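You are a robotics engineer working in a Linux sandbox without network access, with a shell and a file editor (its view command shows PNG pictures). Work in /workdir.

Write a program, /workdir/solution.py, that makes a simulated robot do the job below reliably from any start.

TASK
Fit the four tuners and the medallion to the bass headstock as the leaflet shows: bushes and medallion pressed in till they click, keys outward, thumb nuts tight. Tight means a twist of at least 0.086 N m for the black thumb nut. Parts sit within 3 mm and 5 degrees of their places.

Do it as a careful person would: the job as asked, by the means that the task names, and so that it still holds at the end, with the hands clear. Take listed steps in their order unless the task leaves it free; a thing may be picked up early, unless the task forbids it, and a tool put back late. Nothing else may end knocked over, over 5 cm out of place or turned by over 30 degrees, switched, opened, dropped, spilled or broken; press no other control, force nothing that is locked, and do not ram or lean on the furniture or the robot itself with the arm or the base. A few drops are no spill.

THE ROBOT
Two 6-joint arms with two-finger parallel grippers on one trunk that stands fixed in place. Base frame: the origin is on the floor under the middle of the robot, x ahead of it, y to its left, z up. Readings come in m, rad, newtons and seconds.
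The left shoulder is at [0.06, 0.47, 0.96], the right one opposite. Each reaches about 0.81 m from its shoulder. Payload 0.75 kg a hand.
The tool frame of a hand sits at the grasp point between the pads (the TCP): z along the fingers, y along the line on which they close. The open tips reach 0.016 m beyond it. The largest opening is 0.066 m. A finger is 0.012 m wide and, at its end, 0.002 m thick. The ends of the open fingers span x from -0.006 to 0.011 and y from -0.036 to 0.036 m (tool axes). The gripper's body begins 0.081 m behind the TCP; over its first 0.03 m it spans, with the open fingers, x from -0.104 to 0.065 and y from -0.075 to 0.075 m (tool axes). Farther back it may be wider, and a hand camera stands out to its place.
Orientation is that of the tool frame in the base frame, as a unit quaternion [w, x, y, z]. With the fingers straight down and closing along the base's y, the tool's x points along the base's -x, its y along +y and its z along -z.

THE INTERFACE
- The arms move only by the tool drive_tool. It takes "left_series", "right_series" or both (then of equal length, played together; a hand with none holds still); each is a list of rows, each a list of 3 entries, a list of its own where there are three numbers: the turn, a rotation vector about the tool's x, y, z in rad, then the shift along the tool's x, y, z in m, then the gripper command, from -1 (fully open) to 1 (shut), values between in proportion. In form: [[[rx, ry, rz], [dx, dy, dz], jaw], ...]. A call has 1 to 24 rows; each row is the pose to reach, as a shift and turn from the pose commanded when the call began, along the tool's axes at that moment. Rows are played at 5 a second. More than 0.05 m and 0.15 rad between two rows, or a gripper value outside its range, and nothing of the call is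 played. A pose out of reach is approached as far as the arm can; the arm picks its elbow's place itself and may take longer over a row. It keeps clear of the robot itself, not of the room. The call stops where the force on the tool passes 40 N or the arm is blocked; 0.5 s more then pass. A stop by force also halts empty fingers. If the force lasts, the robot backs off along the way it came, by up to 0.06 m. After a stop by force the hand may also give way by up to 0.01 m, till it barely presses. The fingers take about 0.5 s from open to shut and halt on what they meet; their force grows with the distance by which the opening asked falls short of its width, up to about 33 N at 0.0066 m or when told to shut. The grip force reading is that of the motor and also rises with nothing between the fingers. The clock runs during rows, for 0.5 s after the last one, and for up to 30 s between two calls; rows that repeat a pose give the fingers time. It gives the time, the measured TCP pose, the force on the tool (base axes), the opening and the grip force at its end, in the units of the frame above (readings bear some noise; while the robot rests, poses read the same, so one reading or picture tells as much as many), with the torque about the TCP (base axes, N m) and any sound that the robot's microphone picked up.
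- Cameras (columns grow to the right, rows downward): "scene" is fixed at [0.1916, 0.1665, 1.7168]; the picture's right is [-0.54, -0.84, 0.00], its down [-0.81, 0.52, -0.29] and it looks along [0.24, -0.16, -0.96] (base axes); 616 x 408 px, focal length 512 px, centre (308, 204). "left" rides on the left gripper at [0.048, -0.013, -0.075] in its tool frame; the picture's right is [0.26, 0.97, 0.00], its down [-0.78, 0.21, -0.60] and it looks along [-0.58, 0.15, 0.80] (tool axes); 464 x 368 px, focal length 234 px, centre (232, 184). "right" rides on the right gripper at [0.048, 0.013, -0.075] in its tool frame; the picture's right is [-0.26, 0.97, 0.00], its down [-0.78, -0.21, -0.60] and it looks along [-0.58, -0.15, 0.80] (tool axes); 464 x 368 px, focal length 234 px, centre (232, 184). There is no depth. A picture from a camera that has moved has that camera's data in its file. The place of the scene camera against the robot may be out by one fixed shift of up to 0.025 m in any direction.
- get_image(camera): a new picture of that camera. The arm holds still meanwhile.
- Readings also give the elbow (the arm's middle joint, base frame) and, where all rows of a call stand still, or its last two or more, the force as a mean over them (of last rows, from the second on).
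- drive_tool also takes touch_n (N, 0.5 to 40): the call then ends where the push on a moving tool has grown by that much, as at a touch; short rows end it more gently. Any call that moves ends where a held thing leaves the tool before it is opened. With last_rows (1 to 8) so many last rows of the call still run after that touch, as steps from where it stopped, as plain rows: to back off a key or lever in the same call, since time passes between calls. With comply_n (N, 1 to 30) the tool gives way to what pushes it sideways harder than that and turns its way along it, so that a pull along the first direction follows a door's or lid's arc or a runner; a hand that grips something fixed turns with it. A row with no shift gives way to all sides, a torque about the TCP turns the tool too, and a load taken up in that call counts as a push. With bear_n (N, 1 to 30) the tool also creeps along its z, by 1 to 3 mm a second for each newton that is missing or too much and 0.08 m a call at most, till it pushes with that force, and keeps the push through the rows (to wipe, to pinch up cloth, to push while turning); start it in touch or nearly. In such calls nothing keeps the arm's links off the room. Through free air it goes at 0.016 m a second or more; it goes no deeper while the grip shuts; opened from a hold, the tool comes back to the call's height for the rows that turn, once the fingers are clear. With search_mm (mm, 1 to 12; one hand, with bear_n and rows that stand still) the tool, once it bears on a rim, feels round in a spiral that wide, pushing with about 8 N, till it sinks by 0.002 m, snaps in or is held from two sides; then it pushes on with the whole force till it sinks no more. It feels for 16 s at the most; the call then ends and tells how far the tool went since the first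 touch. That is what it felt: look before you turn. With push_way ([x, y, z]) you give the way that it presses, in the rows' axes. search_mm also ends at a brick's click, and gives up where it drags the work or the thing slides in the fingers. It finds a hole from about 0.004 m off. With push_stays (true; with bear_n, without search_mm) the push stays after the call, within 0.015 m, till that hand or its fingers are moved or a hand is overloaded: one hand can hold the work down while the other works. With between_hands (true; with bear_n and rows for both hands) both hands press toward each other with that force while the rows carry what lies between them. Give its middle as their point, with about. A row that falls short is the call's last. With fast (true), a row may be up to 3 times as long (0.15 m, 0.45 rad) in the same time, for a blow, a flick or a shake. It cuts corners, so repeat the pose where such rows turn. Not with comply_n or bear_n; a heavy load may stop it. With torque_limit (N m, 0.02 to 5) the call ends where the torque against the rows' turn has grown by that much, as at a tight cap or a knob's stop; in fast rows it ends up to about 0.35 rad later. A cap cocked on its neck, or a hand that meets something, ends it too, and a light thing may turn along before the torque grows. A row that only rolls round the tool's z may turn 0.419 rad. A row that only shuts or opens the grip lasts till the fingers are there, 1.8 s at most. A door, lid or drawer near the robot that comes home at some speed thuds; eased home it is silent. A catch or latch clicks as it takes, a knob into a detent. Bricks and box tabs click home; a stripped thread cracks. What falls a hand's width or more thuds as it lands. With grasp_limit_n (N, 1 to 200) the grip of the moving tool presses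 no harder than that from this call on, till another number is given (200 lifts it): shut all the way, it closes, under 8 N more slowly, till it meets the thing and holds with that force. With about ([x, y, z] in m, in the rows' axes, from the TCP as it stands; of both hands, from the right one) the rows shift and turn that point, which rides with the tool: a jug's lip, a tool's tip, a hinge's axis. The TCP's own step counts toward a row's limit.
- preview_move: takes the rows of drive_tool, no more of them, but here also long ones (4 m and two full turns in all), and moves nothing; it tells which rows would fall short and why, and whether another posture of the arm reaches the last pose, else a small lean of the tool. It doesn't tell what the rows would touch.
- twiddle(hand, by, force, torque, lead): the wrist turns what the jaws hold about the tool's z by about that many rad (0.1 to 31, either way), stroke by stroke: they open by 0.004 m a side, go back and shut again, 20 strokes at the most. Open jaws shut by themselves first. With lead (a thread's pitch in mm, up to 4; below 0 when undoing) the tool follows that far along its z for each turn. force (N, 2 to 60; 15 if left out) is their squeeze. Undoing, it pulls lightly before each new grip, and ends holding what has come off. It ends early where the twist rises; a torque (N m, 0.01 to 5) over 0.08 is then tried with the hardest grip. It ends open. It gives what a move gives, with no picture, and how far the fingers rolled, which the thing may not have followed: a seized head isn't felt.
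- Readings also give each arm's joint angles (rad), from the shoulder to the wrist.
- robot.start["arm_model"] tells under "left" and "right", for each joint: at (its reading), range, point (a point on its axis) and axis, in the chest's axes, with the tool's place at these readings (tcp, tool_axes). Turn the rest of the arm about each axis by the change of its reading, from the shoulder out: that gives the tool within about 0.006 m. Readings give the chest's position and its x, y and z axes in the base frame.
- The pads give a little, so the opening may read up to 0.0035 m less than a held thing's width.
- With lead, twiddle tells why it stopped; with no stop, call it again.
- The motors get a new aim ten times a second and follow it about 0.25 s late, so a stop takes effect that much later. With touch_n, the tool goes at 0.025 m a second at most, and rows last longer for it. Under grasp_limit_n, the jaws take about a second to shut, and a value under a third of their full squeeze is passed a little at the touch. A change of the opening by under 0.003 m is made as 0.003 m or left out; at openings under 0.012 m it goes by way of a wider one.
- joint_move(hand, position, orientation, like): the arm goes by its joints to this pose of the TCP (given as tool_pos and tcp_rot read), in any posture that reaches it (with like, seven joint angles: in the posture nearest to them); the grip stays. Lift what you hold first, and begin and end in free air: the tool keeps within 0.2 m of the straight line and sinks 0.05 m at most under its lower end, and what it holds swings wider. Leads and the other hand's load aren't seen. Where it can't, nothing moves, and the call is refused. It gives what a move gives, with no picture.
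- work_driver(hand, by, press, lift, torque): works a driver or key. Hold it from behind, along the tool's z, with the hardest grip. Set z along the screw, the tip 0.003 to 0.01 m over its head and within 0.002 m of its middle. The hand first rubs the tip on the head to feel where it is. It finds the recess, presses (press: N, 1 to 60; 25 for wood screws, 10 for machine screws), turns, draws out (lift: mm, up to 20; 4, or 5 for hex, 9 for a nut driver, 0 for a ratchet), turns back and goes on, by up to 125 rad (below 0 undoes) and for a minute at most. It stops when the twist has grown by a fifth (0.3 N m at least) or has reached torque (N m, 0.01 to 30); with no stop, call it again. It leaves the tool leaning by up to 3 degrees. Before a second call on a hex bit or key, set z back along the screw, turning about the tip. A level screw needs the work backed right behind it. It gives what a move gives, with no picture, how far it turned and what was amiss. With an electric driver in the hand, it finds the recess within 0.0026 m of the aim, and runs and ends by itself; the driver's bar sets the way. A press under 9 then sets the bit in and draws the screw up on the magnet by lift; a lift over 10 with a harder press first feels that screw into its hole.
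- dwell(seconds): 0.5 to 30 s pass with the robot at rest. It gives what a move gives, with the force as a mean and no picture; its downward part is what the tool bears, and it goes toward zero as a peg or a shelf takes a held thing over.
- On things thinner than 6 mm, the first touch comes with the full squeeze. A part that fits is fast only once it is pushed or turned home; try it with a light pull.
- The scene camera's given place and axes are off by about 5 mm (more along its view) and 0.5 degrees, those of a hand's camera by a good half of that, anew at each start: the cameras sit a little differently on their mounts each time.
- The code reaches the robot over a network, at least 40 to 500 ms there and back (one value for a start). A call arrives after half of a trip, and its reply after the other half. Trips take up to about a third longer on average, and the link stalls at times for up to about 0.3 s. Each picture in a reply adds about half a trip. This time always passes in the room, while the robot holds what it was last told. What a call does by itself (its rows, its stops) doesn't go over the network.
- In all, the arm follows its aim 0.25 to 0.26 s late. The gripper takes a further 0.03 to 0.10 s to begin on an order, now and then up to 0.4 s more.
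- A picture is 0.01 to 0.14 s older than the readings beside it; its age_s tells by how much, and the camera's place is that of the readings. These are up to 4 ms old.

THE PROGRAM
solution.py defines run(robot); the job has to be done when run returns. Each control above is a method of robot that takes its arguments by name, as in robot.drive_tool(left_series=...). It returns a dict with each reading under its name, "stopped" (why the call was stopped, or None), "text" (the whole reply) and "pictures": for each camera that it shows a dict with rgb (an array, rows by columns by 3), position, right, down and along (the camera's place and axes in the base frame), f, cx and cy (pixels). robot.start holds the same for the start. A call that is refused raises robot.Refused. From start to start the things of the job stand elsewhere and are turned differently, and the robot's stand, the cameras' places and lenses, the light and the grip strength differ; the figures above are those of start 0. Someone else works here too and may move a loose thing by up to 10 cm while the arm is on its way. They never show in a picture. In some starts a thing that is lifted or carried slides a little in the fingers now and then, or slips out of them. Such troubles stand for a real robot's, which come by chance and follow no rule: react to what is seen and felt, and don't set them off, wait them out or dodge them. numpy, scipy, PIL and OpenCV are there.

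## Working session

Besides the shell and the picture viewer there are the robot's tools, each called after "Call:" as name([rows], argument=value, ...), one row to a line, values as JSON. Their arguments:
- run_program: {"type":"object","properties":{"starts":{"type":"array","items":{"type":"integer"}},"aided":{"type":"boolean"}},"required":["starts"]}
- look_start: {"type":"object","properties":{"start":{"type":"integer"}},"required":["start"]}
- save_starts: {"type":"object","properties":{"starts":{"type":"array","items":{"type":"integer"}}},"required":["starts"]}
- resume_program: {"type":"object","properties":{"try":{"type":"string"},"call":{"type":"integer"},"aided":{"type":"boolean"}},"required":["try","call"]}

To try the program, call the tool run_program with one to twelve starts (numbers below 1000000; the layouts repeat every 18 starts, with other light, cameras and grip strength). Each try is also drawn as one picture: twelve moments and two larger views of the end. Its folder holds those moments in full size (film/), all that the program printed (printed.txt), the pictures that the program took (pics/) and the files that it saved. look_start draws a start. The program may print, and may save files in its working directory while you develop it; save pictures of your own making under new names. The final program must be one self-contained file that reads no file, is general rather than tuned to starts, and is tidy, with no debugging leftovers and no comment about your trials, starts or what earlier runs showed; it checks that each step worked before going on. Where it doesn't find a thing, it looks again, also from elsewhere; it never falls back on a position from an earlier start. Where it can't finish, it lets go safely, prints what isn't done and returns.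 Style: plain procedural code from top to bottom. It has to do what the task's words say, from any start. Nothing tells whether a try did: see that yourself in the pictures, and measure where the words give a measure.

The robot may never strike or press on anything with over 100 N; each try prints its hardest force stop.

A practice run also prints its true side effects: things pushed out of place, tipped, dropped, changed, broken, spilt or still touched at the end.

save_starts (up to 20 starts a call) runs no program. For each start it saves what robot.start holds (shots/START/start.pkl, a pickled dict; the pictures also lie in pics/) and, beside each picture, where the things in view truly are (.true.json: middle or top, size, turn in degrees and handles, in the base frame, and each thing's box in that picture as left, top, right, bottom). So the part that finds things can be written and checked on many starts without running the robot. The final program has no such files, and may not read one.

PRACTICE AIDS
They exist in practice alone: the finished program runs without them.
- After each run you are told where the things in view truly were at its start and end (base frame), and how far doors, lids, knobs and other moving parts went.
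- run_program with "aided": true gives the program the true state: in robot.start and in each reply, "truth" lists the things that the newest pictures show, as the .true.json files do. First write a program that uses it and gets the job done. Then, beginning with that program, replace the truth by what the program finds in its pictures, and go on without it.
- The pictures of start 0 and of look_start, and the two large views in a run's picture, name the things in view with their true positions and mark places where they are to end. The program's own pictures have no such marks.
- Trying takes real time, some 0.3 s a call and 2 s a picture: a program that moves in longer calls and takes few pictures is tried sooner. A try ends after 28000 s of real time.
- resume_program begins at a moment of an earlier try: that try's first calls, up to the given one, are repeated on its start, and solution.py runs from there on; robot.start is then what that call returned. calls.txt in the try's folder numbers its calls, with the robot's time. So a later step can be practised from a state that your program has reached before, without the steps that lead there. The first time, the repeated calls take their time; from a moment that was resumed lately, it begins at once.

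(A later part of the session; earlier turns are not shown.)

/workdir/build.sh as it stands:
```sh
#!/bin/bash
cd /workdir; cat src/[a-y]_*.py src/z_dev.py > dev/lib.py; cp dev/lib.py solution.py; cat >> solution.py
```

```bash
cd /workdir; sed -n 850,1290p solution.py
```

```text
HELD = np.r_[2 * MM, 2 * MM, 1 * MM, 2 * DEG, 2 * DEG, 3 * DEG]


def level(height):
    """The z of a height over the headstock's face."""
    return state["head"][2, 3] + height * MM


def seat_pose(seat, head):
    """The pose that a part should have at a seat; a plate has its key outward."""
    return head @ pose_at(np.array(seat) * MM, rot_z(np.pi * (seat[0] < 0)))


def has_colours(kind, shot, pose):
    """Whether the rings round a pose are in view and coloured like the top of such a part."""
    points = np.array([posed(ring(radius, ANY), pose)[:, 0] for radius in (1.2, 5.5, 7.6, 10.5, 13)])
    pixels = project(shot, camera(shot), points)
    if not sample(clear_view(shot), pixels[:2], cv2.INTER_NEAREST).all():
        return False
    colours = np.median(sample(shot["rgb"], pixels), 1) + 1
    core, face, rim, edge, ground = np.log(colours @ BRIGHT)
    blue = np.log(colours[:, 2] / colours[:, 0])
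    enamelled = blue[1] > 0.2 and blue[1] > blue[0] + 0.2 and core > face
    return {"bush": rim > max(face, edge) + 0.05 and not enamelled,
            "nut": face > core + 0.35 and abs(blue[1]) < 0.35,
            "post": min(core, rim) > ground + 0.05,
            "medallion": enamelled,
            "plate": True}[kind]


def is_loose(kind, shots, pose):
    """Whether some shots show a part at a pose that is not one of its seats."""
    place = spot_on(np.linalg.inv(state["head"]) @ pose)[:2] / MM
    return (norm(np.array(SEATS[kind])[:, :2] - place).min() > 14
            and match(shots, posed(SHAPES[kind], pose)) > (0.5 if kind == "nut" and len(shots) > 1 else 0.6)
            and any(has_colours(kind, shot, pose) for shot in shots))


def find_all(kind, shot, centre, radius):
    """The loose parts of a kind that a shot shows round a place, each with how well it fits."""
    finds = []
    for pose in sweep([shot], SHAPES[kind], centre, radius, ALL_TURNS if kind == "plate" else (0.0,), 8):
        pose = refine([shot], SHAPES[kind], pose)
        on_head = (abs(spot_on(np.linalg.inv(state["head"]) @ pose)[:2]) < [45 * MM, 95 * MM]).all()
        if is_loose(kind, [shot], pose) and not on_head:
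            finds.append((match([shot], posed(SHAPES[kind], pose)), pose))
    return finds


def sight(shots, kind, pose, radius, lifts=(0,)):
    """The pose of a part near a given one, lifted by one of so many mm, that matches some shots best, and how well."""
    shape = SHAPES[kind]
    turns = turn_of(pose) + ALL_TURNS[abs(ALL_TURNS) <= radius * 40 * (kind == "plate")]
    finds = [refine(shots, shape, sweep(shots, shape, spot_on(pose) + UP * lift * MM, radius, turns)[0],
                    AFLOAT if len(shots) > 1 else RESTING) for lift in lifts]
    scores = [match(shots, posed(shape, find)) for find in finds]
    return finds[np.argmax(scores)], max(scores)


def survey(wanted, start):
    """Looks the bench over, from a place outward, till it has seen the wanted number of each kind of part."""
    finds = {kind: [] for kind in wanted}
    for shift, distance in ((0, 0.22), (50, 0.2)):
        views = [(spot_on(state["head"], x + shift / 2, y + shift, -30), lean * DEG) for x, y, lean in BENCH_VIEWS]
        for target, lean in sorted(views, key=lambda view: (view[0][1] * start[1] < 0, norm(view[0] - start))):
            shot = look_at(HANDS[int(target[1] < 0)], target, distance, lean)
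            middle = (camera(shot)[0] + target) / 2
            for kind in wanted:
                finds[kind] += find_all(kind, shot, np.r_[middle[:2], level(TOPS[kind])], 0.7 * distance)
                parts = state["loose"][kind] = []
                for _, pose in sorted(finds[kind], key=lambda find: -find[0]):
                    if all(norm(spot_on(pose) - spot_on(other)) > 0.015 for other in parts):
                        parts.append(pose)
            if all(len(state["loose"][kind]) >= count for kind, count in wanted.items()):
                return


def lean_for(hand, place):
    return np.arccos(-reaching(hand, place, 18 * DEG, TIP)[2, 2])


def is_by_head(pose):
    return norm((spot_on(pose) - spot_on(state["head"]))[:2]) < 0.115


def room_at(spot):
    """How far a spot is from the nearest loose plate."""
    return min((norm(spot - spot_on(plate, 20)) for plate in state["loose"]["plate"]), default=np.inf)


def rank(pose):
    """Sorts the parts, near ones first; one by the headstock goes as soon as there is a free spot to turn it on."""
    can_turn = any(room_at(spot) > 0.075 for spot in state["free spots"])
    return is_by_head(pose) != can_turn, norm(spot_on(pose) - SHOULDER["left"])


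def next_part(kind, seat):
    """Picks a loose part for a seat and takes a close look at it; gives the hand for it and its pose."""
    count = len(SEATS[kind]) - SEATS[kind].index(seat) if kind == "plate" else 1
    start = spot_on(state["head"])
    for _ in range(5):
        if len(state["loose"][kind]) < count:
            survey({kind: count}, start)
        if len(state["loose"][kind]) < count and kind == "plate":
            seek_tucked_plate(PLATE_HAND)
        if not state["loose"][kind]:
            break
        pose, *state["loose"][kind] = sorted(state["loose"][kind], key=rank)
        start = spot_on(pose)
        hand = min([PLATE_HAND] if kind == "plate" else HANDS,
                   key=lambda hand: max(lean_for(hand, start), lean_for(hand, spot_on(state["head"], *seat))))
        shots = look_across(hand, spot_on(pose, 20), 0.17) if kind == "plate" else look_across(hand, start, 0.15)
        pose = sight(shots, kind, pose, 0.012, (0,) if kind == "plate" else (0, -5, -10))[0]
        if is_loose(kind, shots, pose) and (kind != "nut" or pose[2, 3] > level(TOPS[kind] - 5.5)):
            return hand, moved(pose, np.r_[UP * np.clip(level(TOPS[kind]) - pose[2, 3], -3 * MM, 3 * MM) / 2, 0, 0, 0])
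    raise RuntimeError(f"no loose {kind} is to be seen")


# ---------------------------------------------------------------- handling

CRUISE = 34
GRIP_DEPTHS = {"bush": 4.9, "nut": 7, "post": 7, "medallion": 4}
PUSHES = {"bush": 6, "nut": 2.5, "post": 3, "medallion": 2.5}
RIMS = {"bush": 0, "nut": STUD_HEIGHT, "post": 2.9, "medallion": 0}
DEPTHS = {"bush": 4.3, "nut": 4.2, "post": 15, "medallion": 3.8}


def tool_pose(hand):
    return pose_at(*tool(hand))


def rise(hand, point=HEEL, pace=0.02):
    """Takes a point of the tool straight up, over all that stands about."""
    here = where(hand, point)
    if here[2] < level(CRUISE - 4):
        slide(hand, point, np.r_[here[:2], level(CRUISE)], pace=pace)


def travel(hand, point, place, axes, **options):
    """Takes a point of the tool to a place, up and over all that stands about."""
    change = inverse(hand, place - axes @ point, axes) - true_joints(hand)
    if norm((place - where(hand, point))[:2]) > 0.02 or abs(change).max() > 0.7:
        rise(hand, point)
        swing(hand, np.r_[place[:2], max(place[2], level(CRUISE))] - axes @ point, axes, **options)
    slide(hand, point, place, axes, 0.016, **options)


def feel_down(hand, point, place, depth, patience, force=1.5, turn=lambda: 0.0):
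    """Pecks round a place with a point of the tool till it sinks below it by depth; gives how far it sank."""
    lowest, misses, axes = -np.inf, 0, tool(hand)[1]
    miss = place - where(hand, point)
    while miss[2] < depth and norm(rotvec(tool(hand)[1] @ axes.T)[:2]) < 5 * DEG:
        if miss[2] > lowest + 0.7 * MM:
            lowest, misses = miss[2], max(misses - 1, 0) * (miss[2] > -MM)
            step, push = -2.5 * MM * UP, 0
        elif misses < patience:
            misses += 1
            radius = 0.35 * MM * np.sqrt(max(misses - 3, 0)) * (miss[2] < 3.6 * MM)
            step, push = rot_z(2.4 * misses)[:, 0] * radius - 0.7 * MM * UP, min(0.7 + misses, force)
        else:
            break
        nudge(hand, point, miss * [1, 1, 0] + step, turn(), push=push)
        miss = place - where(hand, point)
    return miss[2]


def shut(hand):
    state["taken at"] = where(hand, TIP), tool(hand)[1]
    set_gap(hand, 0, grasp_limit_n=200)


def is_holding(hand):
    return state["gap"][hand] == 0 and reading(hand, "finger_gap") > 2 * MM


def check_hold(hand, shot, kind, held):
    """Measures how a thing sits in the fingers."""
    if not is_holding(hand):
        raise RuntimeError(f"the {kind} is not in the fingers")
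    pose = refine([shot], SHAPES[kind], tool_pose(hand) @ held, HELD if kind == "plate" else RESTING, (8, 5, 3, 2, 1.5))
    return np.linalg.inv(tool_pose(hand)) @ pose


def check_tilt(hand, shot, held):
    """Gives the medallion's pose in the tool frame, anew if a shot shows that it has swung between the pads."""
    pivot, fits = pose_at(-UP * 3.5 * MM), []
    for angle in np.arange(-36, 37, 3) * DEG:
        swung = tool_pose(hand) @ pose_at(spot_on(held @ pivot), rot_y(angle) @ held[:3, :3]) @ np.linalg.inv(pivot)
        pose = refine([shot], SHAPES["medallion"], swung, RESTING, (5, 3, 2, 1.5))
        doubt = 0.03 * norm(spot_on(pose - swung)) / MM + 0.08 * (abs(angle) > DEG)
        fits.append((match([shot], posed(SHAPES["medallion"], pose)) - doubt, pose))
    return np.linalg.inv(tool_pose(hand)) @ max(fits, key=lambda fit: fit[0])[1]


def grasp_round(hand, kind, pose, bound_for, higher=0):
    """Takes a round part by its sides, so many mm higher than usual, and lifts it; gives its pose in the tool frame."""
    lean = max(lean_for(hand, spot_on(pose)), lean_for(hand, bound_for + UP * 5 * MM))
    axes = flipped(hand, spot_on(pose), lean)
    travel(hand, TIP, spot_on(pose, z=12), axes, gap=0.034)
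    pose, score = sight([take(hand)], kind, pose, 0.007)
    if score < 0.45:
        raise RuntimeError(f"the {kind} has been moved")
    goal = spot_on(pose, z=higher - GRIP_DEPTHS[kind])
    slide(hand, TIP, goal, axes, 0.008)
    settle(hand, TIP, goal, 0.6 * MM, 0.7 * MM)
    shut(hand)
    held = check_hold(hand, take(hand), kind, np.linalg.inv(tool_pose(hand)) @ pose)
    rise(hand, spot_on(held, z=-LENGTHS[kind]), 0.008)
    return held


def hover(hand, kind, held, place):
    """Brings a held round part as upright as the reach allows, with its foot just over a place."""
    foot, above = spot_on(held, z=-LENGTHS[kind]), place + UP * 4 * MM
    travel(hand, foot, above, reaching(hand, above, min(np.arctan2(held[0, 2], -held[2, 2]), 49 * DEG), foot, REACH))


def take_anew(hand, kind, held, seat):
    """Stands a part that may have swung between the pads on the headstock's face and takes it again."""
    middle = spot_on(state["head"])
    hover(hand, kind, held, middle)
    feel_down(hand, spot_on(held, z=-LENGTHS[kind]), middle, 0, 2)
    set_gap(hand, 0.028)
    rise(hand)
    return grasp_round(hand, kind, pose_at(middle + UP * LENGTHS[kind] * MM), spot_on(state["head"], *seat))


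def mark(kind, seat, proud=0.0):
    """Notes a round part at a seat, so many mm proud of it, as a mark by which the headstock is seen."""
    state["marks"][seat[:2]] = posed(SHAPES[kind], seat_pose(seat, pose_at(UP * proud * MM)))


def head_in(shot, seat):
    """The headstock's pose as a shot shows it, by its holes and parts other than those at a seat."""
    head, marks = state["head"], np.concatenate([shape for place, shape in state["marks"].items() if place != seat[:2]])
    pose = refine([shot], marks, sweep([shot], marks, spot_on(head), 3 * MM, [turn_of(head)])[0], FIXED)
    return pose if match([shot], posed(marks, pose)) > 0.3 else head


def lower_medallion(hand, held, place, attempt):
    """Feels for the hole round a new spot at each attempt; gives how far the medallion sank upright, and its hold."""
    spot = place + rot_z(2.4 * attempt)[:, 0] * min(attempt, 1) * MM
    sunk = feel_down(hand, spot_on(held, z=-LENGTHS["medallion"]), spot, DEPTHS["medallion"] * MM, 7, PUSHES["medallion"])
    held = check_tilt(hand, take(hand), held)
    return sunk * ((tool_pose(hand) @ held)[2, 2] > np.cos(16 * DEG)), held


def insert(hand, kind, held, seat, rim, depth):
    """Lowers a held round part at a seat by depth past the height of a rim, and lets go."""
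    place, depth = spot_on(state["head"], *seat[:2], rim), depth * MM
    for attempt, share in enumerate((0.85, 0.8, 0.8, 0.75, 0.7, 0.7, 0.6, 0.6, 0.5)):
        try:
            if kind == "post":
                hover(hand, kind, held, place)
                held = check_swing(hand, check_hold(hand, take(hand), kind, held), 0 if attempt else 3.5 * DEG)
            elif kind == "bush" and attempt:
                held = take_anew(hand, kind, held, seat)
            hover(hand, kind, held, place)
            shot = take(hand)
            held, place = check_hold(hand, shot, kind, held), spot_on(head_in(shot, seat), *seat[:2], rim)
            if kind == "post":
                sunk = lower_post(hand, held, place, attempt)
            elif kind == "medallion":
                sunk, held = lower_medallion(hand, held, place, attempt)
            else:
                sunk = feel_down(hand, spot_on(held, z=-LENGTHS[kind]), place, depth, 10 + 3 * attempt, PUSHES[kind])
            askew = norm((where(hand, spot_on(check_hold(hand, take(hand), kind, held))) - place)[:2])
            if sunk > share * depth and (kind != "bush" or askew < 1.3 * MM / share):
                set_gap(hand, shot["gap"] + 8 * MM)
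                return rise(hand)
        except RuntimeError:
            if not is_holding(hand):
                raise
    raise RuntimeError(f"the {kind} does not go in")


def put_round(kind, seat):
    try:
        hand, pose = next_part(kind, seat)
    except RuntimeError:
        if kind != "nut":
            raise
        hand, held = recover_nut(seat)
    else:
        held = grasp_round(hand, kind, pose, spot_on(state["head"], *seat))
    insert(hand, kind, held, seat, RIMS[kind], DEPTHS[kind])


# ---------------------------------------------------------------- pressing

PROUD = 1.0
NUT_HEAD = 9.5
PEG_HEIGHT = 10
PRESS_FORCES = range(5, 30, 3)


def land_on(hand, top):
    """Sets the fingertips lightly on the middle of a top; tells whether they have got there."""
    for _ in range(4):
        settle(hand, SOLE, top + UP * 2.2 * MM, 0.6 * MM, 0.8 * MM)
        is_borne = feel_down(hand, SOLE, top, 2.7 * MM, 2) < 2.7 * MM
        if is_borne and norm((where(hand, SOLE) - top)[:2]) < 1.2 * MM:
            return True
        slide(hand, SOLE, where(hand, SOLE) + UP * 3 * MM)
    return False


def bear_down(hand, forces):
    """Pushes harder and harder, till a click or till the fingers skid, and lifts off; gives how far they slid."""
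    clicks, q, start, axes = state["clicks"], true_joints(hand), where(hand, SOLE), tool(hand)[1]
    for force in forces:
        stopped = play(hand, [steer(hand, q, np.eye(6)[1], -UP * force)] * 2)
        slip = where(hand, SOLE) - start
        if stopped or state["clicks"] > clicks or norm(slip[:2]) > 2 * MM or -slip[2] > 4 * MM:
            break
    play(hand, [steer(hand, q)] + [steer(hand, inverse(hand, start + UP * 5 * MM - axes @ SOLE, axes))] * 2)
    return slip * [1, 1, 0]


def press_top(hand, top, forces, gap=0):
    """Presses on a solid top with the fingertips, so far apart; gives how far they slid on it."""
    travel(hand, SOLE, top + UP * 5 * MM, flipped(hand, top, lean_for(hand, top)), gap=gap)
    slip = bear_down(hand, forces) if land_on(hand, top) else np.zeros(3)
    rise(hand)
    return slip


def press_home(seat, offset=0.0, gap=0):
    """Presses on what stands proud at a seat, or at an offset from that; gives how far the fingers slid."""
    hand = state["at work"]
    head = head_in(look_at(hand, spot_on(state["head"], *seat), 0.135), seat)
    return press_top(hand, spot_on(head, *seat) + UP * PROUD * MM + offset, PRESS_FORCES, gap)


def in_bush(seat):
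    """The pose of a nut that lies in the bush at a seat."""
    return pose_at(spot_on(state["head"], *seat) + UP * NUT_HEAD * MM)


def press_bush(hand, held, seat):
    """Lays a held nut in a bush and presses on it till the bush clicks."""
    clicks, shift = state["clicks"], np.zeros(3)
    insert(hand, "nut", held, seat, seat[2] + PROUD, NUT_HEAD - 1)
    for _ in range(8):
        slip = press_home(seat, UP * NUT_HEAD * MM + shift, 8 * MM)
        if state["clicks"] > clicks:
            return
        shift = np.clip(shift - 0.4 * slip, -MM, MM)
    print("A bush stands at its seat, but was not heard to click.")


def put_on_peg(hand, held, home):
    """Stands a held nut where it was found."""
    foot = spot_on(home, z=-LENGTHS["nut"])
    for patience in range(8, 24, 3):
        hover(hand, "nut", held, foot + UP * PEG_HEIGHT * MM)
        held = check_hold(hand, take(hand), "nut", held)
        if feel_down(hand, spot_on(held, z=-LENGTHS["nut"]), foot, 0, patience, PUSHES["nut"]) > -3 * MM:
            set_gap(hand, NUT_GAP)
            state["loose"]["nut"].append(home)
            return rise(hand)
    raise RuntimeError("the nut does not go back onto its peg")


def find_punch(hand):
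    """The pose of a nut that has been left in a bush, or None."""
    for pose in map(in_bush, SEATS["bush"]):
        shots = look_across(hand, spot_on(pose), 0.135)
        if is_loose("nut", shots, sight(shots, "nut", pose, 3 * MM)[0]):
            return pose
    return None


def press_bushes():
    """Presses the bushes home with a thumb nut for a punch: fingertips would skid off their thin rims."""
    to_do, done, clicks, hand, home, punch = list(SEATS["bush"]), [], state["clicks"], None, None, None
    for _ in range(14):
        try:
            let_go()
            if punch is None and hand:
                punch = find_punch(hand)
                if punch is None:
                    clear_headstock()
            if punch is None:
                hand, home = next_part("nut", SEATS["nut"][0])
                punch = home
            bound_for = spot_on(state["head"], *to_do[0]) if to_do else spot_on(home)
            held = grasp_round(hand, "nut", punch, bound_for, higher=0 if punch is home else 1)
            if done and state["clicks"] < clicks:
                to_do.insert(0, done.pop())
                clicks = state["clicks"]
            if not to_do:
                return put_on_peg(hand, held, home)
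            press_bush(hand, held, to_do[0])
            mark("bush", to_do[0])
            punch, clicks = in_bush(to_do[0]), state["clicks"]
            done.append(to_do.pop(0))
        except RuntimeError as mishap:
            print(f"Trouble with pressing the bushes: {mishap}")
            punch = None
    raise RuntimeError("the bushes could not be pressed home")


# ---------------------------------------------------------------- the plates

EYE = (0, STUD_OFFSET, -1.8)
STUD_TOP = (0, STUD_OFFSET, STUD_HEIGHT - 1.8)


def plate_grip(along, heading, lean, side=0.0):
    """The tool's pose on a plate, with the fingertips either side of the worm or its shaft."""
    tip_over = rot([side, 0, 0])
    axes = tip_over @ attitude(heading, lean, np.pi)
    return pose_at((WORM + tip_over @ [along - 2 * np.cos(heading), 0, -4.5]) * MM - axes @ HEEL, axes)


def strain(hand, pose):
    """How near a pose of the tool comes to the arm's limits, or the hand's body to the headstock: over 0 is too near."""
    q = inverse(hand, spot_on(pose), pose[:3, :3])
    stretch = norm(wrist_of(hand, spot_on(pose), pose[:3, :3]))
    x, y, z = spot_on(np.linalg.inv(state["head"]) @ pose, *HUMP / MM) / MM
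    return max((stretch - 0.58) * 6, abs(q[5]) - 2.8, abs(q[3]) - 2.2, 0.3 - q[4], q[4] - 1.95,
               min(x + 100, 115 - y, 24 - z) / 50)


def risk(hand, pose):
    """The strain of a pose in which to take a plate, or how like it is to one in which that has failed."""
    likeness = [0.2 - 3 * sum(norm(spot_on(pose - failed, *point / MM)) for point in (HEEL, HUMP))
                for failed in state["failed grasps"]]
    return max([strain(hand, pose)] + likeness)


def grasp_plate(hand, pose, grip):
    """Takes hold of a plate and raises it a little; gives its pose in the tool frame."""
    goal = pose @ grip
    state["failed grasps"].append(goal)
    travel(hand, HEEL, spot_on(goal, *HEEL / MM) + UP * 0.022, goal[:3, :3], gap=0.02)
    pose, score = sight([take(hand)], "plate", pose, 0.008)
    if score < 0.4:
        raise RuntimeError("the plate has been moved")
    goal = pose @ grip
```

```bash
cd /workdir; sed -n 1290,1610p solution.py
```

```text
    goal = pose @ grip
    place = spot_on(goal, *HEEL / MM)
    slide(hand, HEEL, place + UP * MM, goal[:3, :3], 0.008)
    if where(hand, HEEL)[2] > place[2] + 0.009:
        raise RuntimeError("something is in the hand's way")
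    settle(hand, HEEL, place, 1 * MM, 0.6 * MM)
    shut(hand)
    held = np.linalg.inv(tool_pose(hand)) @ pose
    slide(hand, HEEL, where(hand, HEEL) + UP * 0.007)
    held = check_hold(hand, take(hand), "plate", held)
    state["failed grasps"].pop()
    return held


def beside_head(place):
    """How far a place lies outside the headstock's outline, and the way out from there."""
    outline = posed(HEAD_OUTLINE, state["head"])
    point, inward = outline[norm((outline[:, 0] - place)[:, :2]).argmin(), :2]
    return (point - place) @ inward, -inward


def is_tucked(pose):
    """Whether the headstock overhangs a plate or leaves the fingers no room at its shaft."""
    return min(beside_head(spot_on(pose, *point))[0] for point in ((0, 10), (26, 14), (26, -47))) < 2 * MM


def pull_out(hand, pose):
    """Draws a plate out from under the headstock by its key."""
    key = spot_on(pose, *KEY_MIDDLE[:2], 2.5)
    room, outward = beside_head(key)
    key -= outward * min(room + 5 * MM, 0)
    axes = attitude(np.arctan2(-outward[1], -outward[0]), 33 * DEG, np.pi)
    pull = (outward + pose[:3, 0]) * 0.03
    travel(hand, HEEL, key - axes[:, 2] * 0.05, axes, gap=0.048)
    slide(hand, HEEL, key + UP * MM, axes, 0.008)
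    settle(hand, HEEL, key, 1.5 * MM, 0.7 * MM)
    if set_gap(hand, 0, grasp_limit_n=12) > 0.02:
        slide(hand, HEEL, key + pull + UP * MM, axes, 0.008)
        pose = moved(pose, np.r_[pull, 0, 0, 0])
    set_gap(hand, 0.048)
    rise(hand)
    state["loose"]["plate"].append(pose)


def seek_tucked_plate(hand):
    """Looks under the headstock's edge for a plate's key, and draws that plate out."""
    finds = []
    for x, y in ((-55, -10), (-55, 55), (-30, 95), (25, 95)):
        target = spot_on(state["head"], x, y, TOPS["plate"] + KEY_MIDDLE[2])
        shot = look_at(hand, target, 0.19, 45 * DEG)
        for key in sweep([shot], KEY, target, 0.05, ALL_TURNS, 3):
            key = refine([shot], KEY, key)
            pose = key @ pose_at(-KEY_MIDDLE * MM)
            if is_tucked(pose):
                finds.append((match([shot], posed(KEY, key)), pose))
    score, pose = max(finds, key=lambda find: find[0], default=(0, None))
    if score > 0.66:
        pull_out(hand, pose)


def restage(hand, pose, final_grip):
    """Lays a plate down where one has lain, turned so that it can be taken with final_grip."""
    grips = [(lean * 3 + abs(side) * 6, plate_grip(26, heading, lean, side)) for heading in (0, np.pi)
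             for lean in np.arange(0, 41, 10) * DEG for side in np.arange(-16, 17, 8) * DEG]
    plans = []
    for spot in state["free spots"]:
        room = min(room_at(spot) - 0.09, norm((spot - spot_on(state["head"]))[:2]) - 0.15, 0)
        for turn in np.arange(0, 360, 10) * DEG:
            stage = pose_at(spot - rot_z(turn) @ [0.02, 0, 0], rot_z(turn))
            for awkwardness, grip in grips * bool(strain(hand, stage @ final_grip) < 0.3):
                worst = max(risk(hand, pose @ grip), strain(hand, stage @ grip), risk(hand, stage @ final_grip))
                rolls = [inverse(hand, spot_on(goal), goal[:3, :3])[5] for goal in (pose @ grip, stage @ grip)]
                cost = max(worst, -0.1) * 20 + abs(rolls[0] - rolls[1]) * 0.3 + awkwardness - room * 200
                plans.append((cost, grip, stage))
    _, grip, stage = min(plans, key=lambda plan: plan[0])
    held = grasp_plate(hand, pose, grip)
    if norm(spot_on(np.linalg.inv(state["head"]) @ pose)[:2]) < 0.13:
        slide(hand, HEEL, where(hand, HEEL) + pose[:3, 0] * 0.025)
    goal = stage @ np.linalg.inv(held)
    travel(hand, spot_on(held), spot_on(stage) + UP * 3 * MM, goal[:3, :3])
    feel_down(hand, spot_on(held), spot_on(stage), -1 * MM, 2)
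    set_gap(hand, 0.02)
    slide(hand, HEEL, where(hand, HEEL) + UP * 0.025)
    return stage


def final_plate_grip(hand, seat):
    sense = np.sign(seat[0])
    grips = [plate_grip(0, np.pi * (sense < 0), lean * DEG, -sense * max(lean - 30, 0) * DEG) for lean in range(18, 42)]
    return next((grip for grip in grips if strain(hand, seat_pose(seat, state["head"]) @ grip) < -0.02), grips[-1])


def lay_plate(hand, seat, held):
    """Threads a held plate onto its stud, lowers it round its bush and lets go."""
    goal = seat_pose(seat, state["head"])
    for attempt in range(6):
        travel(hand, spot_on(held, *EYE), spot_on(goal, *STUD_TOP) + UP * (3 if attempt else 6) * MM,
               (goal @ np.linalg.inv(held))[:3, :3])
        shot = take(hand)
        held, goal = check_hold(hand, shot, "plate", held), seat_pose(seat, head_in(shot, seat))
        if attempt and feel_down(hand, spot_on(held, *EYE), spot_on(goal, *STUD_TOP), 3.5 * MM, 20) > 2.5 * MM:
            break
    else:
        raise RuntimeError("the plate does not go onto its stud")
    held = check_hold(hand, take(hand), "plate", held)
    feel_down(hand, spot_on(held, z=-1.8), spot_on(goal, z=2), 3 * MM, 7,
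              turn=lambda: wrap(turn_of(goal) - turn_of(tool_pose(hand) @ held)))
    set_gap(hand, 0.015)
    rise(hand)


def put_plate(kind, seat):
    hand, pose = next_part(kind, seat)
    if is_tucked(pose):
        pull_out(hand, pose)
        return
    grip = final_plate_grip(hand, seat)
    state["free spots"].append(spot_on(pose, 20))
    if risk(hand, pose @ grip) > 0 or is_by_head(pose):
        pose = restage(hand, pose, grip)
    lay_plate(hand, seat, grasp_plate(hand, pose, grip))


# ---------------------------------------------------------------- the thumb nuts

NUT_GAP = 0.031
ROLL_LIMIT = 2.75
ROLL_STIFFNESS = 8.0
THREAD = 37.0
TWIST = 0.21


def stroke(hand, angle):
    """Rolls the hand about the line from the wrist to the pads; tells whether the nut withstood that."""
    centre, axes = where(hand, PAD), tool(hand)[1]
    line_of_roll = (PAD + UP * HAND_LENGTH) / norm(PAD + UP * HAND_LENGTH)
    frames = [axes @ rot(line_of_roll * part) for part in np.linspace(0, angle, int(angle / 0.135) + 2)]
    aims = [steer(hand, inverse(hand, centre - frame @ PAD, frame), 0, -2 * UP) for frame in frames]
    return bool(play(hand, aims, torque_limit=0.025 + 0.12 * np.arccos(-axes[2, 2])))


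def regrip(hand, place, roll, squeeze, heading=0.0):
    """Lets go of a nut, rolls the hand above it and takes hold again, as upright as the reach allows."""
    lean = np.arccos(-reaching(hand, place, 8 * DEG, PAD, 0.582)[2, 2])
    axes = attitude(bearing(hand, place) + heading, lean, roll)
    above = steer(hand, inverse(hand, place + UP * 0.016 - axes @ PAD, axes))
    set_gap(hand, NUT_GAP)
    play(hand, [np.r_[above[:5], aim(hand)[5]]] * 2 + [above])
    slide(hand, PAD, place, axes, 0.008)
    settle(hand, PAD, place, 0.7 * MM, 1 * MM)
    if set_gap(hand, 0, grasp_limit_n=squeeze) < 12 * MM:
        raise RuntimeError("the nut is not on its stud")


def is_tight(hand, place):
    """Twists a nut about its own axis in small steps; tells whether it stands firm against that."""
    regrip(hand, place, 0.0, 200, 0.3)
    centre, axes = where(hand, PAD), tool(hand)[1]
    twist, firm = 0.0, 0
    for _ in range(30):
        turned = rotvec(axes @ tool(hand)[1].T)[2]
        frame = rot_z(-turned - TWIST / ROLL_STIFFNESS * (1.2 if twist > 0.85 * TWIST else 1.5)) @ axes
        q = inverse(hand, centre - frame @ PAD, frame)
        if turned > 0.6 or play(hand, [steer(hand, q, (q - true_joints(hand)) * np.eye(6)[0])] * 2):
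            return False
        twist = (q[5] - true_joints(hand)[5]) * ROLL_STIFFNESS
        firm += twist > 0.75 * TWIST
        if firm == 5:
            return True
    return False


def screw_down(seat):
    """Turns a nut down to its seat, stroke by stroke; tells whether it has got tight.

    The first strokes start with both pads level, so that the nut meets its thread straight.
    """
    top = spot_on(state["head"], *seat)
    hand = nearer_hand(top)
    top = spot_on(head_in(look_at(hand, top, 0.135), seat), *seat)
    travel(hand, PAD, top + UP * 0.015, flipped(hand, top, lean_for(hand, top)), gap=NUT_GAP)
    turned = state["turned"]
    for _ in range(22):
        half = np.clip((THREAD - turned) / 2, 0.6, ROLL_LIMIT)
        first, last = (-0.25, 0.3) if turned < 0.8 else (-0.25, half) if turned < 1.5 else (-half, half)
        place = top - UP * (0.7 + 4.8 * min(turned / THREAD, 1)) * MM
        regrip(hand, place, first, 14)
        stopped = stroke(hand, last - first)
        turned = state["turned"] = turned + true_joints(hand)[5] - first
        if (turned > THREAD - 0.3 or stopped and turned > THREAD / 2) and is_tight(hand, place):
            set_gap(hand, NUT_GAP)
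            rise(hand)
            return True
    return False


# ---------------------------------------------------------------- the string posts

DABS = [[(0, 0), (-1.5, 0)], [(-0.5, 0), (-2, 0), (1, 0)], [(-0.5, 0.8), (-0.5, -0.8)], [(-0.5, -0.8), (-1.5, 0.8)]]


def post_profile(ray, outward):
    """The outline of an upright post, seen along a ray, as far as the fingers leave it free."""
    ahead = ray * [1, 1, 0] / norm(ray[:2])
    across = np.cross(ahead, UP) * np.sign(np.cross(ahead, UP) @ outward)
    edges = [(1, 10.8, z) for z in range(9)] + [(side, 6.6, z) for side in (1, -1) for z in np.r_[18:33, 43:49:0.5]]
    sides = [[(side * radius * across - z * UP) * MM, side * across, UP, ANY] for side, radius, z in edges]
    foot, gear = ring(6.3, ANY, z=-49), ring(10.8, ANY)
    return np.r_[sides, foot[foot[:, 1] @ ahead < 0], gear[(gear[:, 1] @ ahead > 0) & (gear[:, 1] @ across > 0)]]


def check_swing(hand, held, leeway):
    """Gives a post's pose in the tool frame, anew if the other hand's camera shows it swung by more than leeway."""
    other, top = other_than(hand), where(hand, spot_on(held))
    outward = rot_z(np.arctan2(*tool(hand)[1][1::-1, 2]))[:, 0]
    guesses = np.mgrid[-4:4.1:0.4, -3:3.1:1.5, -25:25:0.4].reshape(3, -1).T
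    shifts = guesses[:, :2] @ [outward, UP] * MM
    turns = Rotation.from_rotvec(guesses[:, 2:] * np.cross(outward, UP) * DEG).as_matrix()
    scores = 0
    try:
        look_from_side(other, top - UP * 0.02)
        for height in (26, 17, 8):
            slide(hand, spot_on(held), top + UP * height * MM)
            shot, here = {**take(other), "slack": state["side slack"][other]}, where(hand, spot_on(held))
            shape = post_profile(here - camera(shot)[0], outward)
            pixels, onward = (project(shot, camera(shot), here + shifts[:, None] + points @ turns.transpose(0, 2, 1))
                              for points in (shape[:, 0], shape[:, 0] + shape[:, 2] * 1e-4))
            scores -= np.mean(edges_at(shot, pixels) * np.exp(-2j * np.angle((onward - pixels) @ [1, 1j])), 1).real
    finally:
        park(other)
    seen = pose_at(spot_on(held), tool(hand)[1].T @ turns[scores.argmax()])
    return seen if norm(seen[:3, 2] - held[:3, 2]) > leeway else held


def lower_post(hand, held, place, attempt):
    """Dabs a post's foot on a few spots till it drops into its bush, and lowers it there; gives how far it sank."""
    foot, axes = spot_on(held, z=-LENGTHS["post"]), flipped(hand, place, np.arccos(-held[2, 2]))
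    for x, y in DABS[attempt % len(DABS)]:
        spot = place + flipped(hand, place, 0) @ [x, y, 0] * MM
        slide(hand, foot, spot + UP * 4 * MM, axes)
        settle(hand, foot, spot + UP * 2.5 * MM, 0.5 * MM, 1.2 * MM, 3)
        if feel_down(hand, foot, spot, 5 * MM, 3) > 3.5 * MM:
            return feel_down(hand, foot, np.r_[where(hand, foot)[:2], place[2]], DEPTHS["post"] * MM, 8, PUSHES["post"])
        nudge(hand, foot, UP * 4 * MM)
    return 0.0


# ---------------------------------------------------------------- a nut that has fallen
# Its rest is a pose at the middle of its shoulder, with z up and, if it lies on its side, x toward its foot.

TABLE = -44
RACK = -34
NUT_RADIUS = 8.7
POSTURES = {"lying": rot_y(-np.pi / 2), "upside down": rot_y(np.pi), "upright": np.eye(3)}
TIPPED = pose_at(np.zeros(3), rot_y(19 * DEG))
SLANT = np.array([1, 0, -1])


def nut_on(rest, posture):
    """The nut's own pose at a rest."""
    return rest @ pose_at(POSTURES[posture][:, 2] * NUT_HEAD * MM, POSTURES[posture])


def nut_outline(shot, rest, posture):
    """The outline that a nut shows in a shot, in the frame of its rest."""
    eye = np.linalg.solve(nut_on(rest, posture), np.r_[camera(shot)[0], 1])[:3]
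    near = eye * [1, 1, 0] / norm(eye[:2])
    across, open_side = np.cross(UP, near), near * np.sign(eye[2])
    top, shoulder = ring(8.2, DARK), ring(8.2, DARK, z=-10)
    foot = ring(5, ANY, z=-LENGTHS["nut"], count=24)
    if posture == "upright":
        edges = [SHAPES["nut"]]
    elif posture == "upside down":
        edges = [foot, ring(2.65, DARK, z=-LENGTHS["nut"], count=16), top[top[:, 1] @ near > 0.3],
                 shoulder[shoulder[:, 1] @ near < 0.3]]
    else:
        edges = [top[top[:, 1] @ open_side < -0.3], foot[foot[:, 1] @ open_side > 0.3],
                 shoulder[abs(shoulder[:, 1] @ open_side - 0.55) < 0.25]]
        for rim, outward in zip(edges, (UP, -UP, -UP)):
            rim[:, 1] = outward
        edges.append([[(side * radius * across - z * UP) * MM, side * across, UP, DARK] for side in (1, -1)
                      for radius, heights in ((NUT_RADIUS, range(1, 10)), (5, range(12, 19))) for z in heights])
    return posed(np.concatenate(edges), nut_on(np.eye(4), posture))


def is_black_nut(shot, rest, posture):
    """Whether a shot shows a nut's colour at a rest that is off the seats."""
    inside = np.concatenate([ring(radius, ANY, z=z) for radius, z in ((6, -3), (6, -7), (3.5, -14))])
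    colours, around = (sample(shot["rgb"], project(shot, camera(shot), shape[None, :, 0]))[0]
                       for shape in (posed(inside, nut_on(rest, posture)), posed(ring(17, ANY), rest)))
    colour, place = np.median(colours, 0), spot_on(np.linalg.inv(state["head"]) @ rest) / MM
    return (np.percentile(colours.max(1), 30) < 0.7 * np.median(around.max(1)) and colour[0] < 1.6 * colour[2] + 5
            and (posture == "lying" or norm(np.array(SEATS["nut"] + SEATS["bush"])[:, :2] - place[:2]).min() > 12))


def fit_fallen(shots, place, grounds):
    """The posture and rest of a nut that some shots show near a place, on one of some grounds, or None."""
    middle, rough, fine = shots[len(shots) // 2], [], []
    pixel = project(middle, camera(middle), place[None])
    for ground in grounds:
        for posture, turn in [("upside down", 0), ("upright", 0)] + [("lying", turn) for turn in ALL_TURNS[::5]]:
            rest = pose_at(on_level(middle, pixel, level(ground + 9))[0], rot_z(turn))
            shape = nut_outline(middle, rest, posture)
            rest = sweep(shots, shape, spot_on(rest), 8 * MM, [turn])[0]
            rough.append((match(shots, posed(shape, rest)), posture, rest))
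    guesses = [fit[1:] for fit in sorted(rough, key=lambda fit: -fit[0])[:4]]
    for posture, rest in guesses + [(posture, rest @ TIPPED) for posture, rest in guesses if posture == "lying"]:
        for _ in range(2):
            rest = refine(shots, nut_outline(middle, rest, posture), rest, AFLOAT if len(shots) > 1 else RESTING)
        score = np.mean([match([shot], posed(nut_outline(shot, rest, posture), rest)) for shot in shots])
        fine.append((score - 0.04 * (rest[2, 2] < 0.99), posture, rest))
    score, posture, rest = max(fine, key=lambda fit: fit[0])
    least = 0.65 if len(shots) > 1 and posture != "lying" else 0.5
    return (posture, rest) if score > least and is_black_nut(middle, rest, posture) else None


def dark_lumps(shot, count):
    """The places on the table where a shot most clearly shows something dark of a nut's size."""
    scale = shot["f"] * MM / (camera(shot)[0][2] - level(TABLE))
    grey = cv2.GaussianBlur(np.log(shot["rgb"].max(2) + 15), (0, 0), 5 * scale)
    xx, yy, xy = (cv2.Sobel(grey, -1, *orders) for orders in ((2, 0), (0, 2), (1, 1)))
```

```bash
cd /workdir; sed -n 1610,1892p solution.py
```

```text
    xx, yy, xy = (cv2.Sobel(grey, -1, *orders) for orders in ((2, 0), (0, 2), (1, 1)))
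    hollow = (xx + yy - np.hypot(xx - yy, 2 * xy)) * cv2.erode(clear_view(shot), np.ones((9, 9)), borderValue=0)
    rows, columns = np.nonzero((hollow == cv2.dilate(hollow, np.ones((15, 15)))) & (hollow > 0))
    return on_level(shot, np.c_[columns, rows][np.argsort(-hollow[rows, columns])[:count]], level(TABLE + 12))


def find_fallen_nut(targets):
    """Looks at some places in turn till it sees a nut that is off the seats; gives its posture and rest, or None."""
    for target in targets:
        shot = look_at(nearer_hand(target), target, 0.2)
        for place in dark_lumps(shot, 10):
            found = fit_fallen([shot], place, (TABLE + 4, 0))
            if found:
                place = spot_on(found[1])
                found = fit_fallen(look_across(nearer_hand(place), place, 0.16), place, (TABLE, RACK, -14, 0))
            if found:
                return found
    return None


def bare_spot(hand):
    """A rest on the table with nothing round it, where a hand has room to lean over a nut."""
    centre = np.r_[SHOULDER[hand][:2] + [0.35, -0.15 * SIDE[hand]], level(TABLE)]
    shot = look_at(hand, centre, 0.22)
    grid = centre + np.dstack([*np.mgrid[-100:101, -100:101], np.zeros((201, 201))]) * MM
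    pixels = project(shot, camera(shot), grid)
    ground = cv2.GaussianBlur(sample(shot["rgb"], pixels), (0, 0), 1.5)
    is_bare = (abs(edge_directions(ground)) < 0.3) & (sample(clear_view(shot), pixels, cv2.INTER_NEAREST) > 0)
    room = np.minimum(cv2.distanceTransform(is_bare.astype(np.uint8), cv2.DIST_L2, 3), 35) * MM
    place = grid.reshape(-1, 3)[np.argmax(room - 0.25 * norm(grid - centre))]
    return pose_at(place + UP * NUT_RADIUS * MM, rot_z(bearing(hand, place) - SIDE[hand] * 50 * DEG))


def lying_grip(along, fingers, side=1):
    """The tool's pose on a lying nut: across it at some mm along it or, at 0, on its two ends."""
    fingers = fingers * [along != 0, 1, 1] / norm(fingers * [along != 0, 1, 1])
    closing = side * (np.cross([1, 0, 0], fingers) if along else np.array([1, 0, 0]))
    axes = np.c_[np.cross(closing, fingers), closing, fingers] / [norm(closing), norm(closing), 1]
    return pose_at(np.array([along, 0, -1]) * MM - axes @ PAD, axes)


def ways_to_shift(hand, posture, rest, stage):
    """Ways to lay a fallen nut on its side at a stage: the width that is taken, and the tool's poses here and there."""
    ways, outward = [], bearing(hand, spot_on(rest))
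    for heading, lean in ((0, 22), (outward, 3), (-SIDE[hand] * np.pi / 2, 25), (outward, 25), (outward, 38)):
        axes = attitude(heading, lean * DEG, np.pi)
        fingers = axes[:, 2] @ rest[:3, :3]
        if posture == "lying":
            ways += [[(width, rest @ lying_grip(along, fingers, side), stage @ lying_grip(along, fingers * [1, 0, 1], side))
                      for side in (1, -1)] for along, width in ((-5, 16.4), (0, 19), (5, 10))]
        elif lean > 20:
            ways.append([(10, pose_at(spot_on(rest, z=5.5) - axes @ PAD, axes), stage @ lying_grip(-5, SLANT))])

    def effort(way):
        return max(strain(hand, way[1]), strain(hand, way[2]))

    return [way for way in (min(choice, key=effort) for choice in ways) if effort(way) < 0]


def creep_down(hand, pose, **options):
    """Lowers the pads to a pose of the tool in short steps; tells whether nothing was in the way."""
    goal, axes = spot_on(pose, *PAD / MM), pose[:3, :3]
    path = np.linspace(np.r_[goal[:2], level(CRUISE + 6)], goal, 14)
    travel(hand, PAD, path[0], axes, **options)
    settle(hand, PAD, path[0], MM, MM, 3)
    for place in path[1:]:
        slide(hand, PAD, place, axes, 0.008, learning=0.1)
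        if norm(where(hand, PAD) - place) > 5 * MM:
            return False
    return True


def take_fallen(hand, width, pose):
    """Tries to take a fallen nut where it is so many mm wide, and rises; tells whether it is held."""
    call_in(hand)
    is_held = creep_down(hand, pose, gap=(width + 9) * MM)
    if is_held:
        settle(hand, PAD, spot_on(pose, *PAD / MM), MM, 0.8 * MM, 4)
        shut(hand)
        is_held = 8 * MM < reading(hand, "finger_gap") < 20.5 * MM
    if not is_held:
        set_gap(hand, (width + 9) * MM)
    rise(hand, pace=0.008)
    return is_held


def shift_nut(hand, posture, rest, stage, failures):
    """Tries to lay a fallen nut on its side at a stage, in a new way after each failure; tells whether it has."""
    ways = ways_to_shift(hand, posture, rest, stage)
    if not ways:
        raise RuntimeError("a nut has fallen out of reach")
    width, here, there = ways[failures % len(ways)]
    if not take_fallen(hand, width, here):
        return False
    creep_down(hand, pose_at(UP * 8 * MM) @ there)
    feel_down(hand, PAD, spot_on(there, *PAD / MM), 2 * MM, 1)
    set_gap(hand, (width + 5) * MM)
    set_gap(hand, (width + 9) * MM)
    rise(hand, pace=0.008)
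    return True


def head_views():
    return [spot_on(state["head"], y=y) for y in (30, -50)]


def clear_headstock():
    """Takes a nut that has fallen on the headstock off it."""
    for failures in range(6):
        found = find_fallen_nut(head_views())
        if found is None or found[1][2, 3] < level(0):
            return
        hand = nearer_hand(spot_on(found[1]))
        shift_nut(hand, *found, bare_spot(hand), failures)


def recover_nut(seat):
    """Takes up a fallen nut so that it can be held upright; gives the hand and the nut's pose in the tool frame.

    A nut that lies ready at the stage is taken at a slant of 45 degrees: half a roll of the hand then stands it up.
    """
    views = [spot_on(state["head"], x, y, -30) for x, y, _ in BENCH_VIEWS] + head_views()
    place, stages, failures = spot_on(state["head"], -130, -150, -30), {}, 0
    for _ in range(14):
        found = find_fallen_nut([place] + sorted(views, key=lambda view: norm(view - place)))
        if found is None:
            raise RuntimeError("no loose nut is to be seen")
        posture, rest = found
        place, hand = spot_on(rest), nearer_hand(spot_on(rest))
        if posture == "upright":
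            return hand, grasp_round(hand, "nut", nut_on(rest, posture), spot_on(state["head"], *seat))
        stage = stages[hand] = stages[hand] if hand in stages else bare_spot(hand)
        if posture == "lying" and norm(place - spot_on(stage)) < 0.025 and rest[:3, 0] @ stage[:3, 0] > 0.85:
            if take_fallen(hand, 16.4, rest @ lying_grip(-5, SLANT)):
                return hand, np.linalg.inv(lying_grip(-5, SLANT)) @ nut_on(np.eye(4), posture)
        elif shift_nut(hand, posture, rest, stage, failures):
            place, failures = spot_on(stage), 0
        else:
            failures += 1
    raise RuntimeError("a fallen nut could not be taken up")


# ---------------------------------------------------------------- the job

LEAST_SCORES = {"bush": 0.72, "plate": 0.58, "nut": 0.48, "post": 0.4, "medallion": 0.5}
MOST_PROUD = {"bush": 3, "plate": 1.8, "nut": 8.5, "post": 4.5, "medallion": 3}


def find_placed(kind, seat):
    """Looks at a seat; gives the pose of the part there against the pose that it should have, or None."""
    target = spot_on(seat_pose(seat, state["head"]), 15 * (kind == "plate"))
    shots = look_across(state["at work"], target + UP * max(level(8) - target[2], 0), 0.135)
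    goal = seat_pose(seat, head_in(shots[1], seat))
    pose, score = sight(shots, kind, goal, (15 if kind == "plate" else 3) * MM, range(0, 25 if kind == "post" else 10, 3))
    if kind == "post":
        score = 1 - sight(shots, "bush", pose_at(spot_on(goal, z=RIMS[kind] - seat[2])), 1.5 * MM)[1]
    return np.linalg.inv(goal) @ pose if score > LEAST_SCORES[kind] else None


def square_up(seat):
    """Shuts the fingers gently on what stands askew at a seat, from a new side if it can; tells if anything is there."""
    place, point = spot_on(state["head"], *seat[:2], max(seat[2] - 3, 3.3)), (TIP + HEEL) / 2
    hand = min(HANDS, key=lambda hand: (max(lean_for(hand, place), 34 * DEG), hand == state["at work"]))
    look_at(hand, place, 0.15)
    travel(hand, point, place + UP * 2 * MM, flipped(hand, place, lean_for(hand, place)), gap=0.028)
    settle(hand, point, place, 0.6 * MM, 0.6 * MM)
    is_there = set_gap(hand, 0, grasp_limit_n=8) > 10 * MM
    set_gap(hand, 0.028, grasp_limit_n=200)
    rise(hand)
    return is_there


def is_seated(kind, seat):
    """Whether a part is at a seat; one that lies askew or has stuck there is set right first."""
    for _ in range(3):
        offset = find_placed(kind, seat)
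        if offset is None and kind in ("plate", "post"):
            return False
        if offset is not None and (norm(offset[:2, 3]) < 1.7 * MM and offset[2, 3] < MOST_PROUD[kind] * MM
                                   and (kind != "plate" or abs(turn_of(offset)) < 4 * DEG)):
            break
        if kind == "plate":
            call_in(PLATE_HAND)
            pose = seat_pose(seat, state["head"]) @ offset
            lay_plate(PLATE_HAND, seat, grasp_plate(PLATE_HAND, pose, final_plate_grip(PLATE_HAND, seat)))
        elif kind == "post":
            press_top(state["at work"], spot_on(seat_pose(seat, state["head"]) @ offset), (5, 9))
        elif not square_up(seat):
            return False
    return True


def let_go():
    """Frees the working hand; what it still carries goes back to where it was taken."""
    hand, taken = state["at work"], state.pop("taken at", None)
    if taken and is_holding(hand):
        place, axes = taken
        slide(hand, TIP, np.r_[where(hand, TIP)[:2], level(CRUISE + 50)])
        travel(hand, TIP, np.r_[place[:2], level(CRUISE + 50)], axes)
        slide(hand, TIP, place, axes)
    if state["gap"][hand] == 0:
        set_gap(hand, reading(hand, "finger_gap") + 10 * MM)
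    rise(hand)


def fit(kind, seat, is_empty=True):
    """Brings a part to a seat and makes it fast; after a mishap it looks how things stand and goes on from there.

    Tells whether the part is known to be fast, as one that stands at its seat but never clicks is not.
    """
    clicks, presses = state["clicks"] + (kind == "medallion"), 0
    for _ in range(14):
        try:
            let_go()
            if is_empty or not is_seated(kind, seat):
                is_empty, state["turned"] = False, 0.0
                (put_plate if kind == "plate" else put_round)(kind, seat)
                continue
            if kind in ("post", "medallion") and state["clicks"] < clicks:
                presses += 1
                press_home(seat)
            if screw_down(seat) if kind == "nut" else kind in ("bush", "plate") or state["clicks"] >= clicks:
                return True
            if presses >= 6:
                return False
        except RuntimeError as mishap:
            print(f"Trouble with a {kind}: {mishap}")
    raise RuntimeError(f"a {kind} could not be fitted")


def persist(step, *arguments):
    """Does a step, and does it again after a mishap."""
    for tries_left in (2, 1, 0):
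        try:
            return step(*arguments)
        except RuntimeError:
            if not tries_left:
                raise


def withdraw():
    """Lets go and takes the working hand clear of the bench."""
    if "head" in state:
        let_go()
    call_in(other_than(state["at work"]))


def begin(robot):
    state.clear()
    state.update({"robot": robot, "reading": robot.start, "clicks": 0, "at work": HANDS[0], "told": {}, "side slack": {},
                  "gap": dict.fromkeys(HANDS, FULL_GAP),
                  "errors": {hand: np.zeros(12) for hand in HANDS}, "drift": {hand: np.zeros(6) for hand in HANDS},
                  "loose": {kind: [] for kind in SEATS}, "marks": dict(HOLE_RINGS), "free spots": [], "failed grasps": []})


def run(robot):
    begin(robot)
    to_do = [(kind, seat) for kind in SEATS for seat in SEATS[kind]]
    try:
        for hand in HANDS:
            reset_aim(hand)
        for hand in HANDS:
            persist(park, hand)
        persist(find_headstock)
        persist(survey, {kind: len(SEATS[kind]) for kind in LENGTHS}, SHOULDER["right"])
        while to_do:
            kind, seat = to_do[0]
            if kind == "nut":
                fit("plate", min(SEATS["plate"], key=lambda hole: norm(np.subtract(hole, seat))), is_empty=False)
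            if not fit(kind, seat):
                print(f"A {kind} stands at its seat, but was not heard to click.")
            if kind != "plate":
                mark(kind, seat, PROUD * (kind == "bush"))
            if seat == SEATS["bush"][-1]:
                press_bushes()
            to_do.pop(0)
        print("All parts are at their seats.")
    except (RuntimeError, robot.Refused) as mishap:
        print(f"Stopped: {mishap}. Not fitted: {', '.join(kind for kind, _ in to_do)}.")
    try:
        persist(withdraw)
    except (RuntimeError, robot.Refused) as mishap:
        print(f"A hand could not be taken clear: {mishap}.")
```

```bash
cd /workdir; ./build.sh < dev/full.py && python -c "compile(open('solution.py').read(),'s','exec'); print('ok')"; cat dev/full.py; tail -5 solution.py
```

```text
ok

def observer(h='right'):
    p = np.array([0.47, -0.06, 0.87]) if h == 'right' else np.array([0.44, 0.17, 0.86])
    R = attitude(bearing(h, p) + SIDE[h] * -0.6, 22 * DEG, 0); swing(h, p + [-0.05, 0.08 * SIDE[h], 0.1], R); swing(h, p, R)
def tilt_of(pose): return np.arccos(np.clip(pose[2, 2], -1, 1))
```

```bash
cd /workdir; cat src/z_dev.py; grep -c "def run" solution.py
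```

```text
import pickle, sys
np.set_printoptions(precision=2, suppress=True, linewidth=200)
LOG = []
class Counted:
    def __init__(s, robot): s.robot = robot; s.n = 0; s.truth = None; s.Refused = robot.Refused
    def __getattr__(s, name):
        def call(**k):
            r = getattr(s.robot, name)(**k); s.n += 1
            if name == 'get_image' and r.get('heard'): dbg('HEARD in picture', r['heard'])
            if name == 'get_image': s.truth = r.get('truth'); s.raw = r['pictures'][k['camera']]['rgb']
            return r
        return call
_begin = begin
def begin(robot): _begin(robot); state["robot"] = Counted(robot)
_run = run
def run(robot):
    try: _run(robot)
    finally: save()
_take = take
TAG = ['']
def take(hand):
    s = _take(hand); r = state['robot']
    LOG.append({**s, 'rgb': np.array(r.raw, np.uint8), 'n': r.n, 'truth': r.truth, 'tag': TAG[0]})
    return s
MOVES = []
_play = play
def play(hand, aims, gap=None, **o):
    q0 = true_joints(hand); a0 = aim(hand); r = _play(hand, aims, gap, **o)
    MOVES.append(dict(hand=hand, n=state['robot'].n, q0=q0, a0=a0, a=aim(hand), q=true_joints(hand), rows=len(aims), F=reading(hand, 'wrist_force'), T=reading(hand, 'ft_torque'), t=state['reading']['time'], tag=TAG[0]))
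    if r: dbg('STOP', r)
    if state['reading'].get('heard'): dbg('HEARD', state['reading']['heard'])
    return r
def keep(): return {k: v for k, v in state.items() if k not in ('robot', 'reading', 'shots')}
def save(): pickle.dump((keep(), LOG), open('log.pkl', 'wb')); pickle.dump(MOVES, open('moves.pkl', 'wb'))
def checkpoint(name):
    TAG[0] = name
    pickle.dump({**keep(), 'reading': {k: v for k, v in state['reading'].items() if k != 'pictures'}}, open(f'ck_{state["robot"].n}.pkl', 'wb')); dbg('CHECKPOINT', name)
def restore(robot, run, n):
    begin(robot); state.update(pickle.load(open(f'/workdir/runs/{run}/ck_{n}.pkl', 'rb'))); state['robot'].n = n; fix()
def fix():
    H = state.get('head')
    if H is not None and H.ndim == 1: state['head'] = pose_at(H[:3], rot_z(H[3]))
def P6(p, ref=np.eye(4)):
    p = np.linalg.inv(ref) @ p; return np.r_[spot_on(p) / MM, rotvec(p[:3, :3]) / DEG].round(1)
def load(run):
    import glob
    a = run.split(':'); st, L = pickle.load(open(sorted(glob.glob(f'/workdir/runs/{int(a[0]):03d}_*' + ('t' + a[1] if a[1:] else '')))[0] + '/log.pkl', 'rb'))
    state.clear(); state["drift"] = {h: np.zeros(6) for h in HANDS}; state.update(st); fix()
    for s in L: s['raw'] = s['rgb']; s['rgb'] = cv2.GaussianBlur(s['rgb'].astype(np.float32), (0, 0), 0.7)
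    return L
def show(t, h, point=None, ref=None):
    p = where(h, TIP if point is None else point); A = rot_z(bearing(h, p)); r = state['reading']
    dbg(t, ((p - ref) @ A * 1e3).round(1), 'F', (reading(h, 'wrist_force') @ A).round().astype(int), 'gap', reading(h, 'finger_gap'))
def extra():
    return ' | '.join(l for l in state['reading']['text'].split('\n') if not l.startswith(('time', 'left_', 'right_', 'chest', 'left joints', 'right joints', 'stops so far')))
def truth(name, near):
    T = [t for t in state['robot'].truth or [] if name in t['name']]
    if not T: return ''
    t = min(T, key=lambda t: norm(t['centre'] - near[:3])); return f"truth {t['centre']} tilt {t['tilt']} yaw {t['yaw']}"
def peek(h, name, near):
    if state['robot'].truth is not None: take(h); dbg('peek', truth(name, near))
def dbg(*a):
    if 'robot' not in state: return print(*a)
    with open('dbg.txt', 'a') as f: print(state['robot'].n, '%.0fs' % state['reading']['time'], *a, file=f)
def observer(h='right'):
    p = np.array([0.47, -0.06, 0.87]) if h == 'right' else np.array([0.44, 0.17, 0.86])
    R = attitude(bearing(h, p) + SIDE[h] * -0.6, 22 * DEG, 0); swing(h, p + [-0.05, 0.08 * SIDE[h], 0.1], R); swing(h, p, R)
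def tilt_of(pose): return np.arccos(np.clip(pose[2, 2], -1, 1))
2
```

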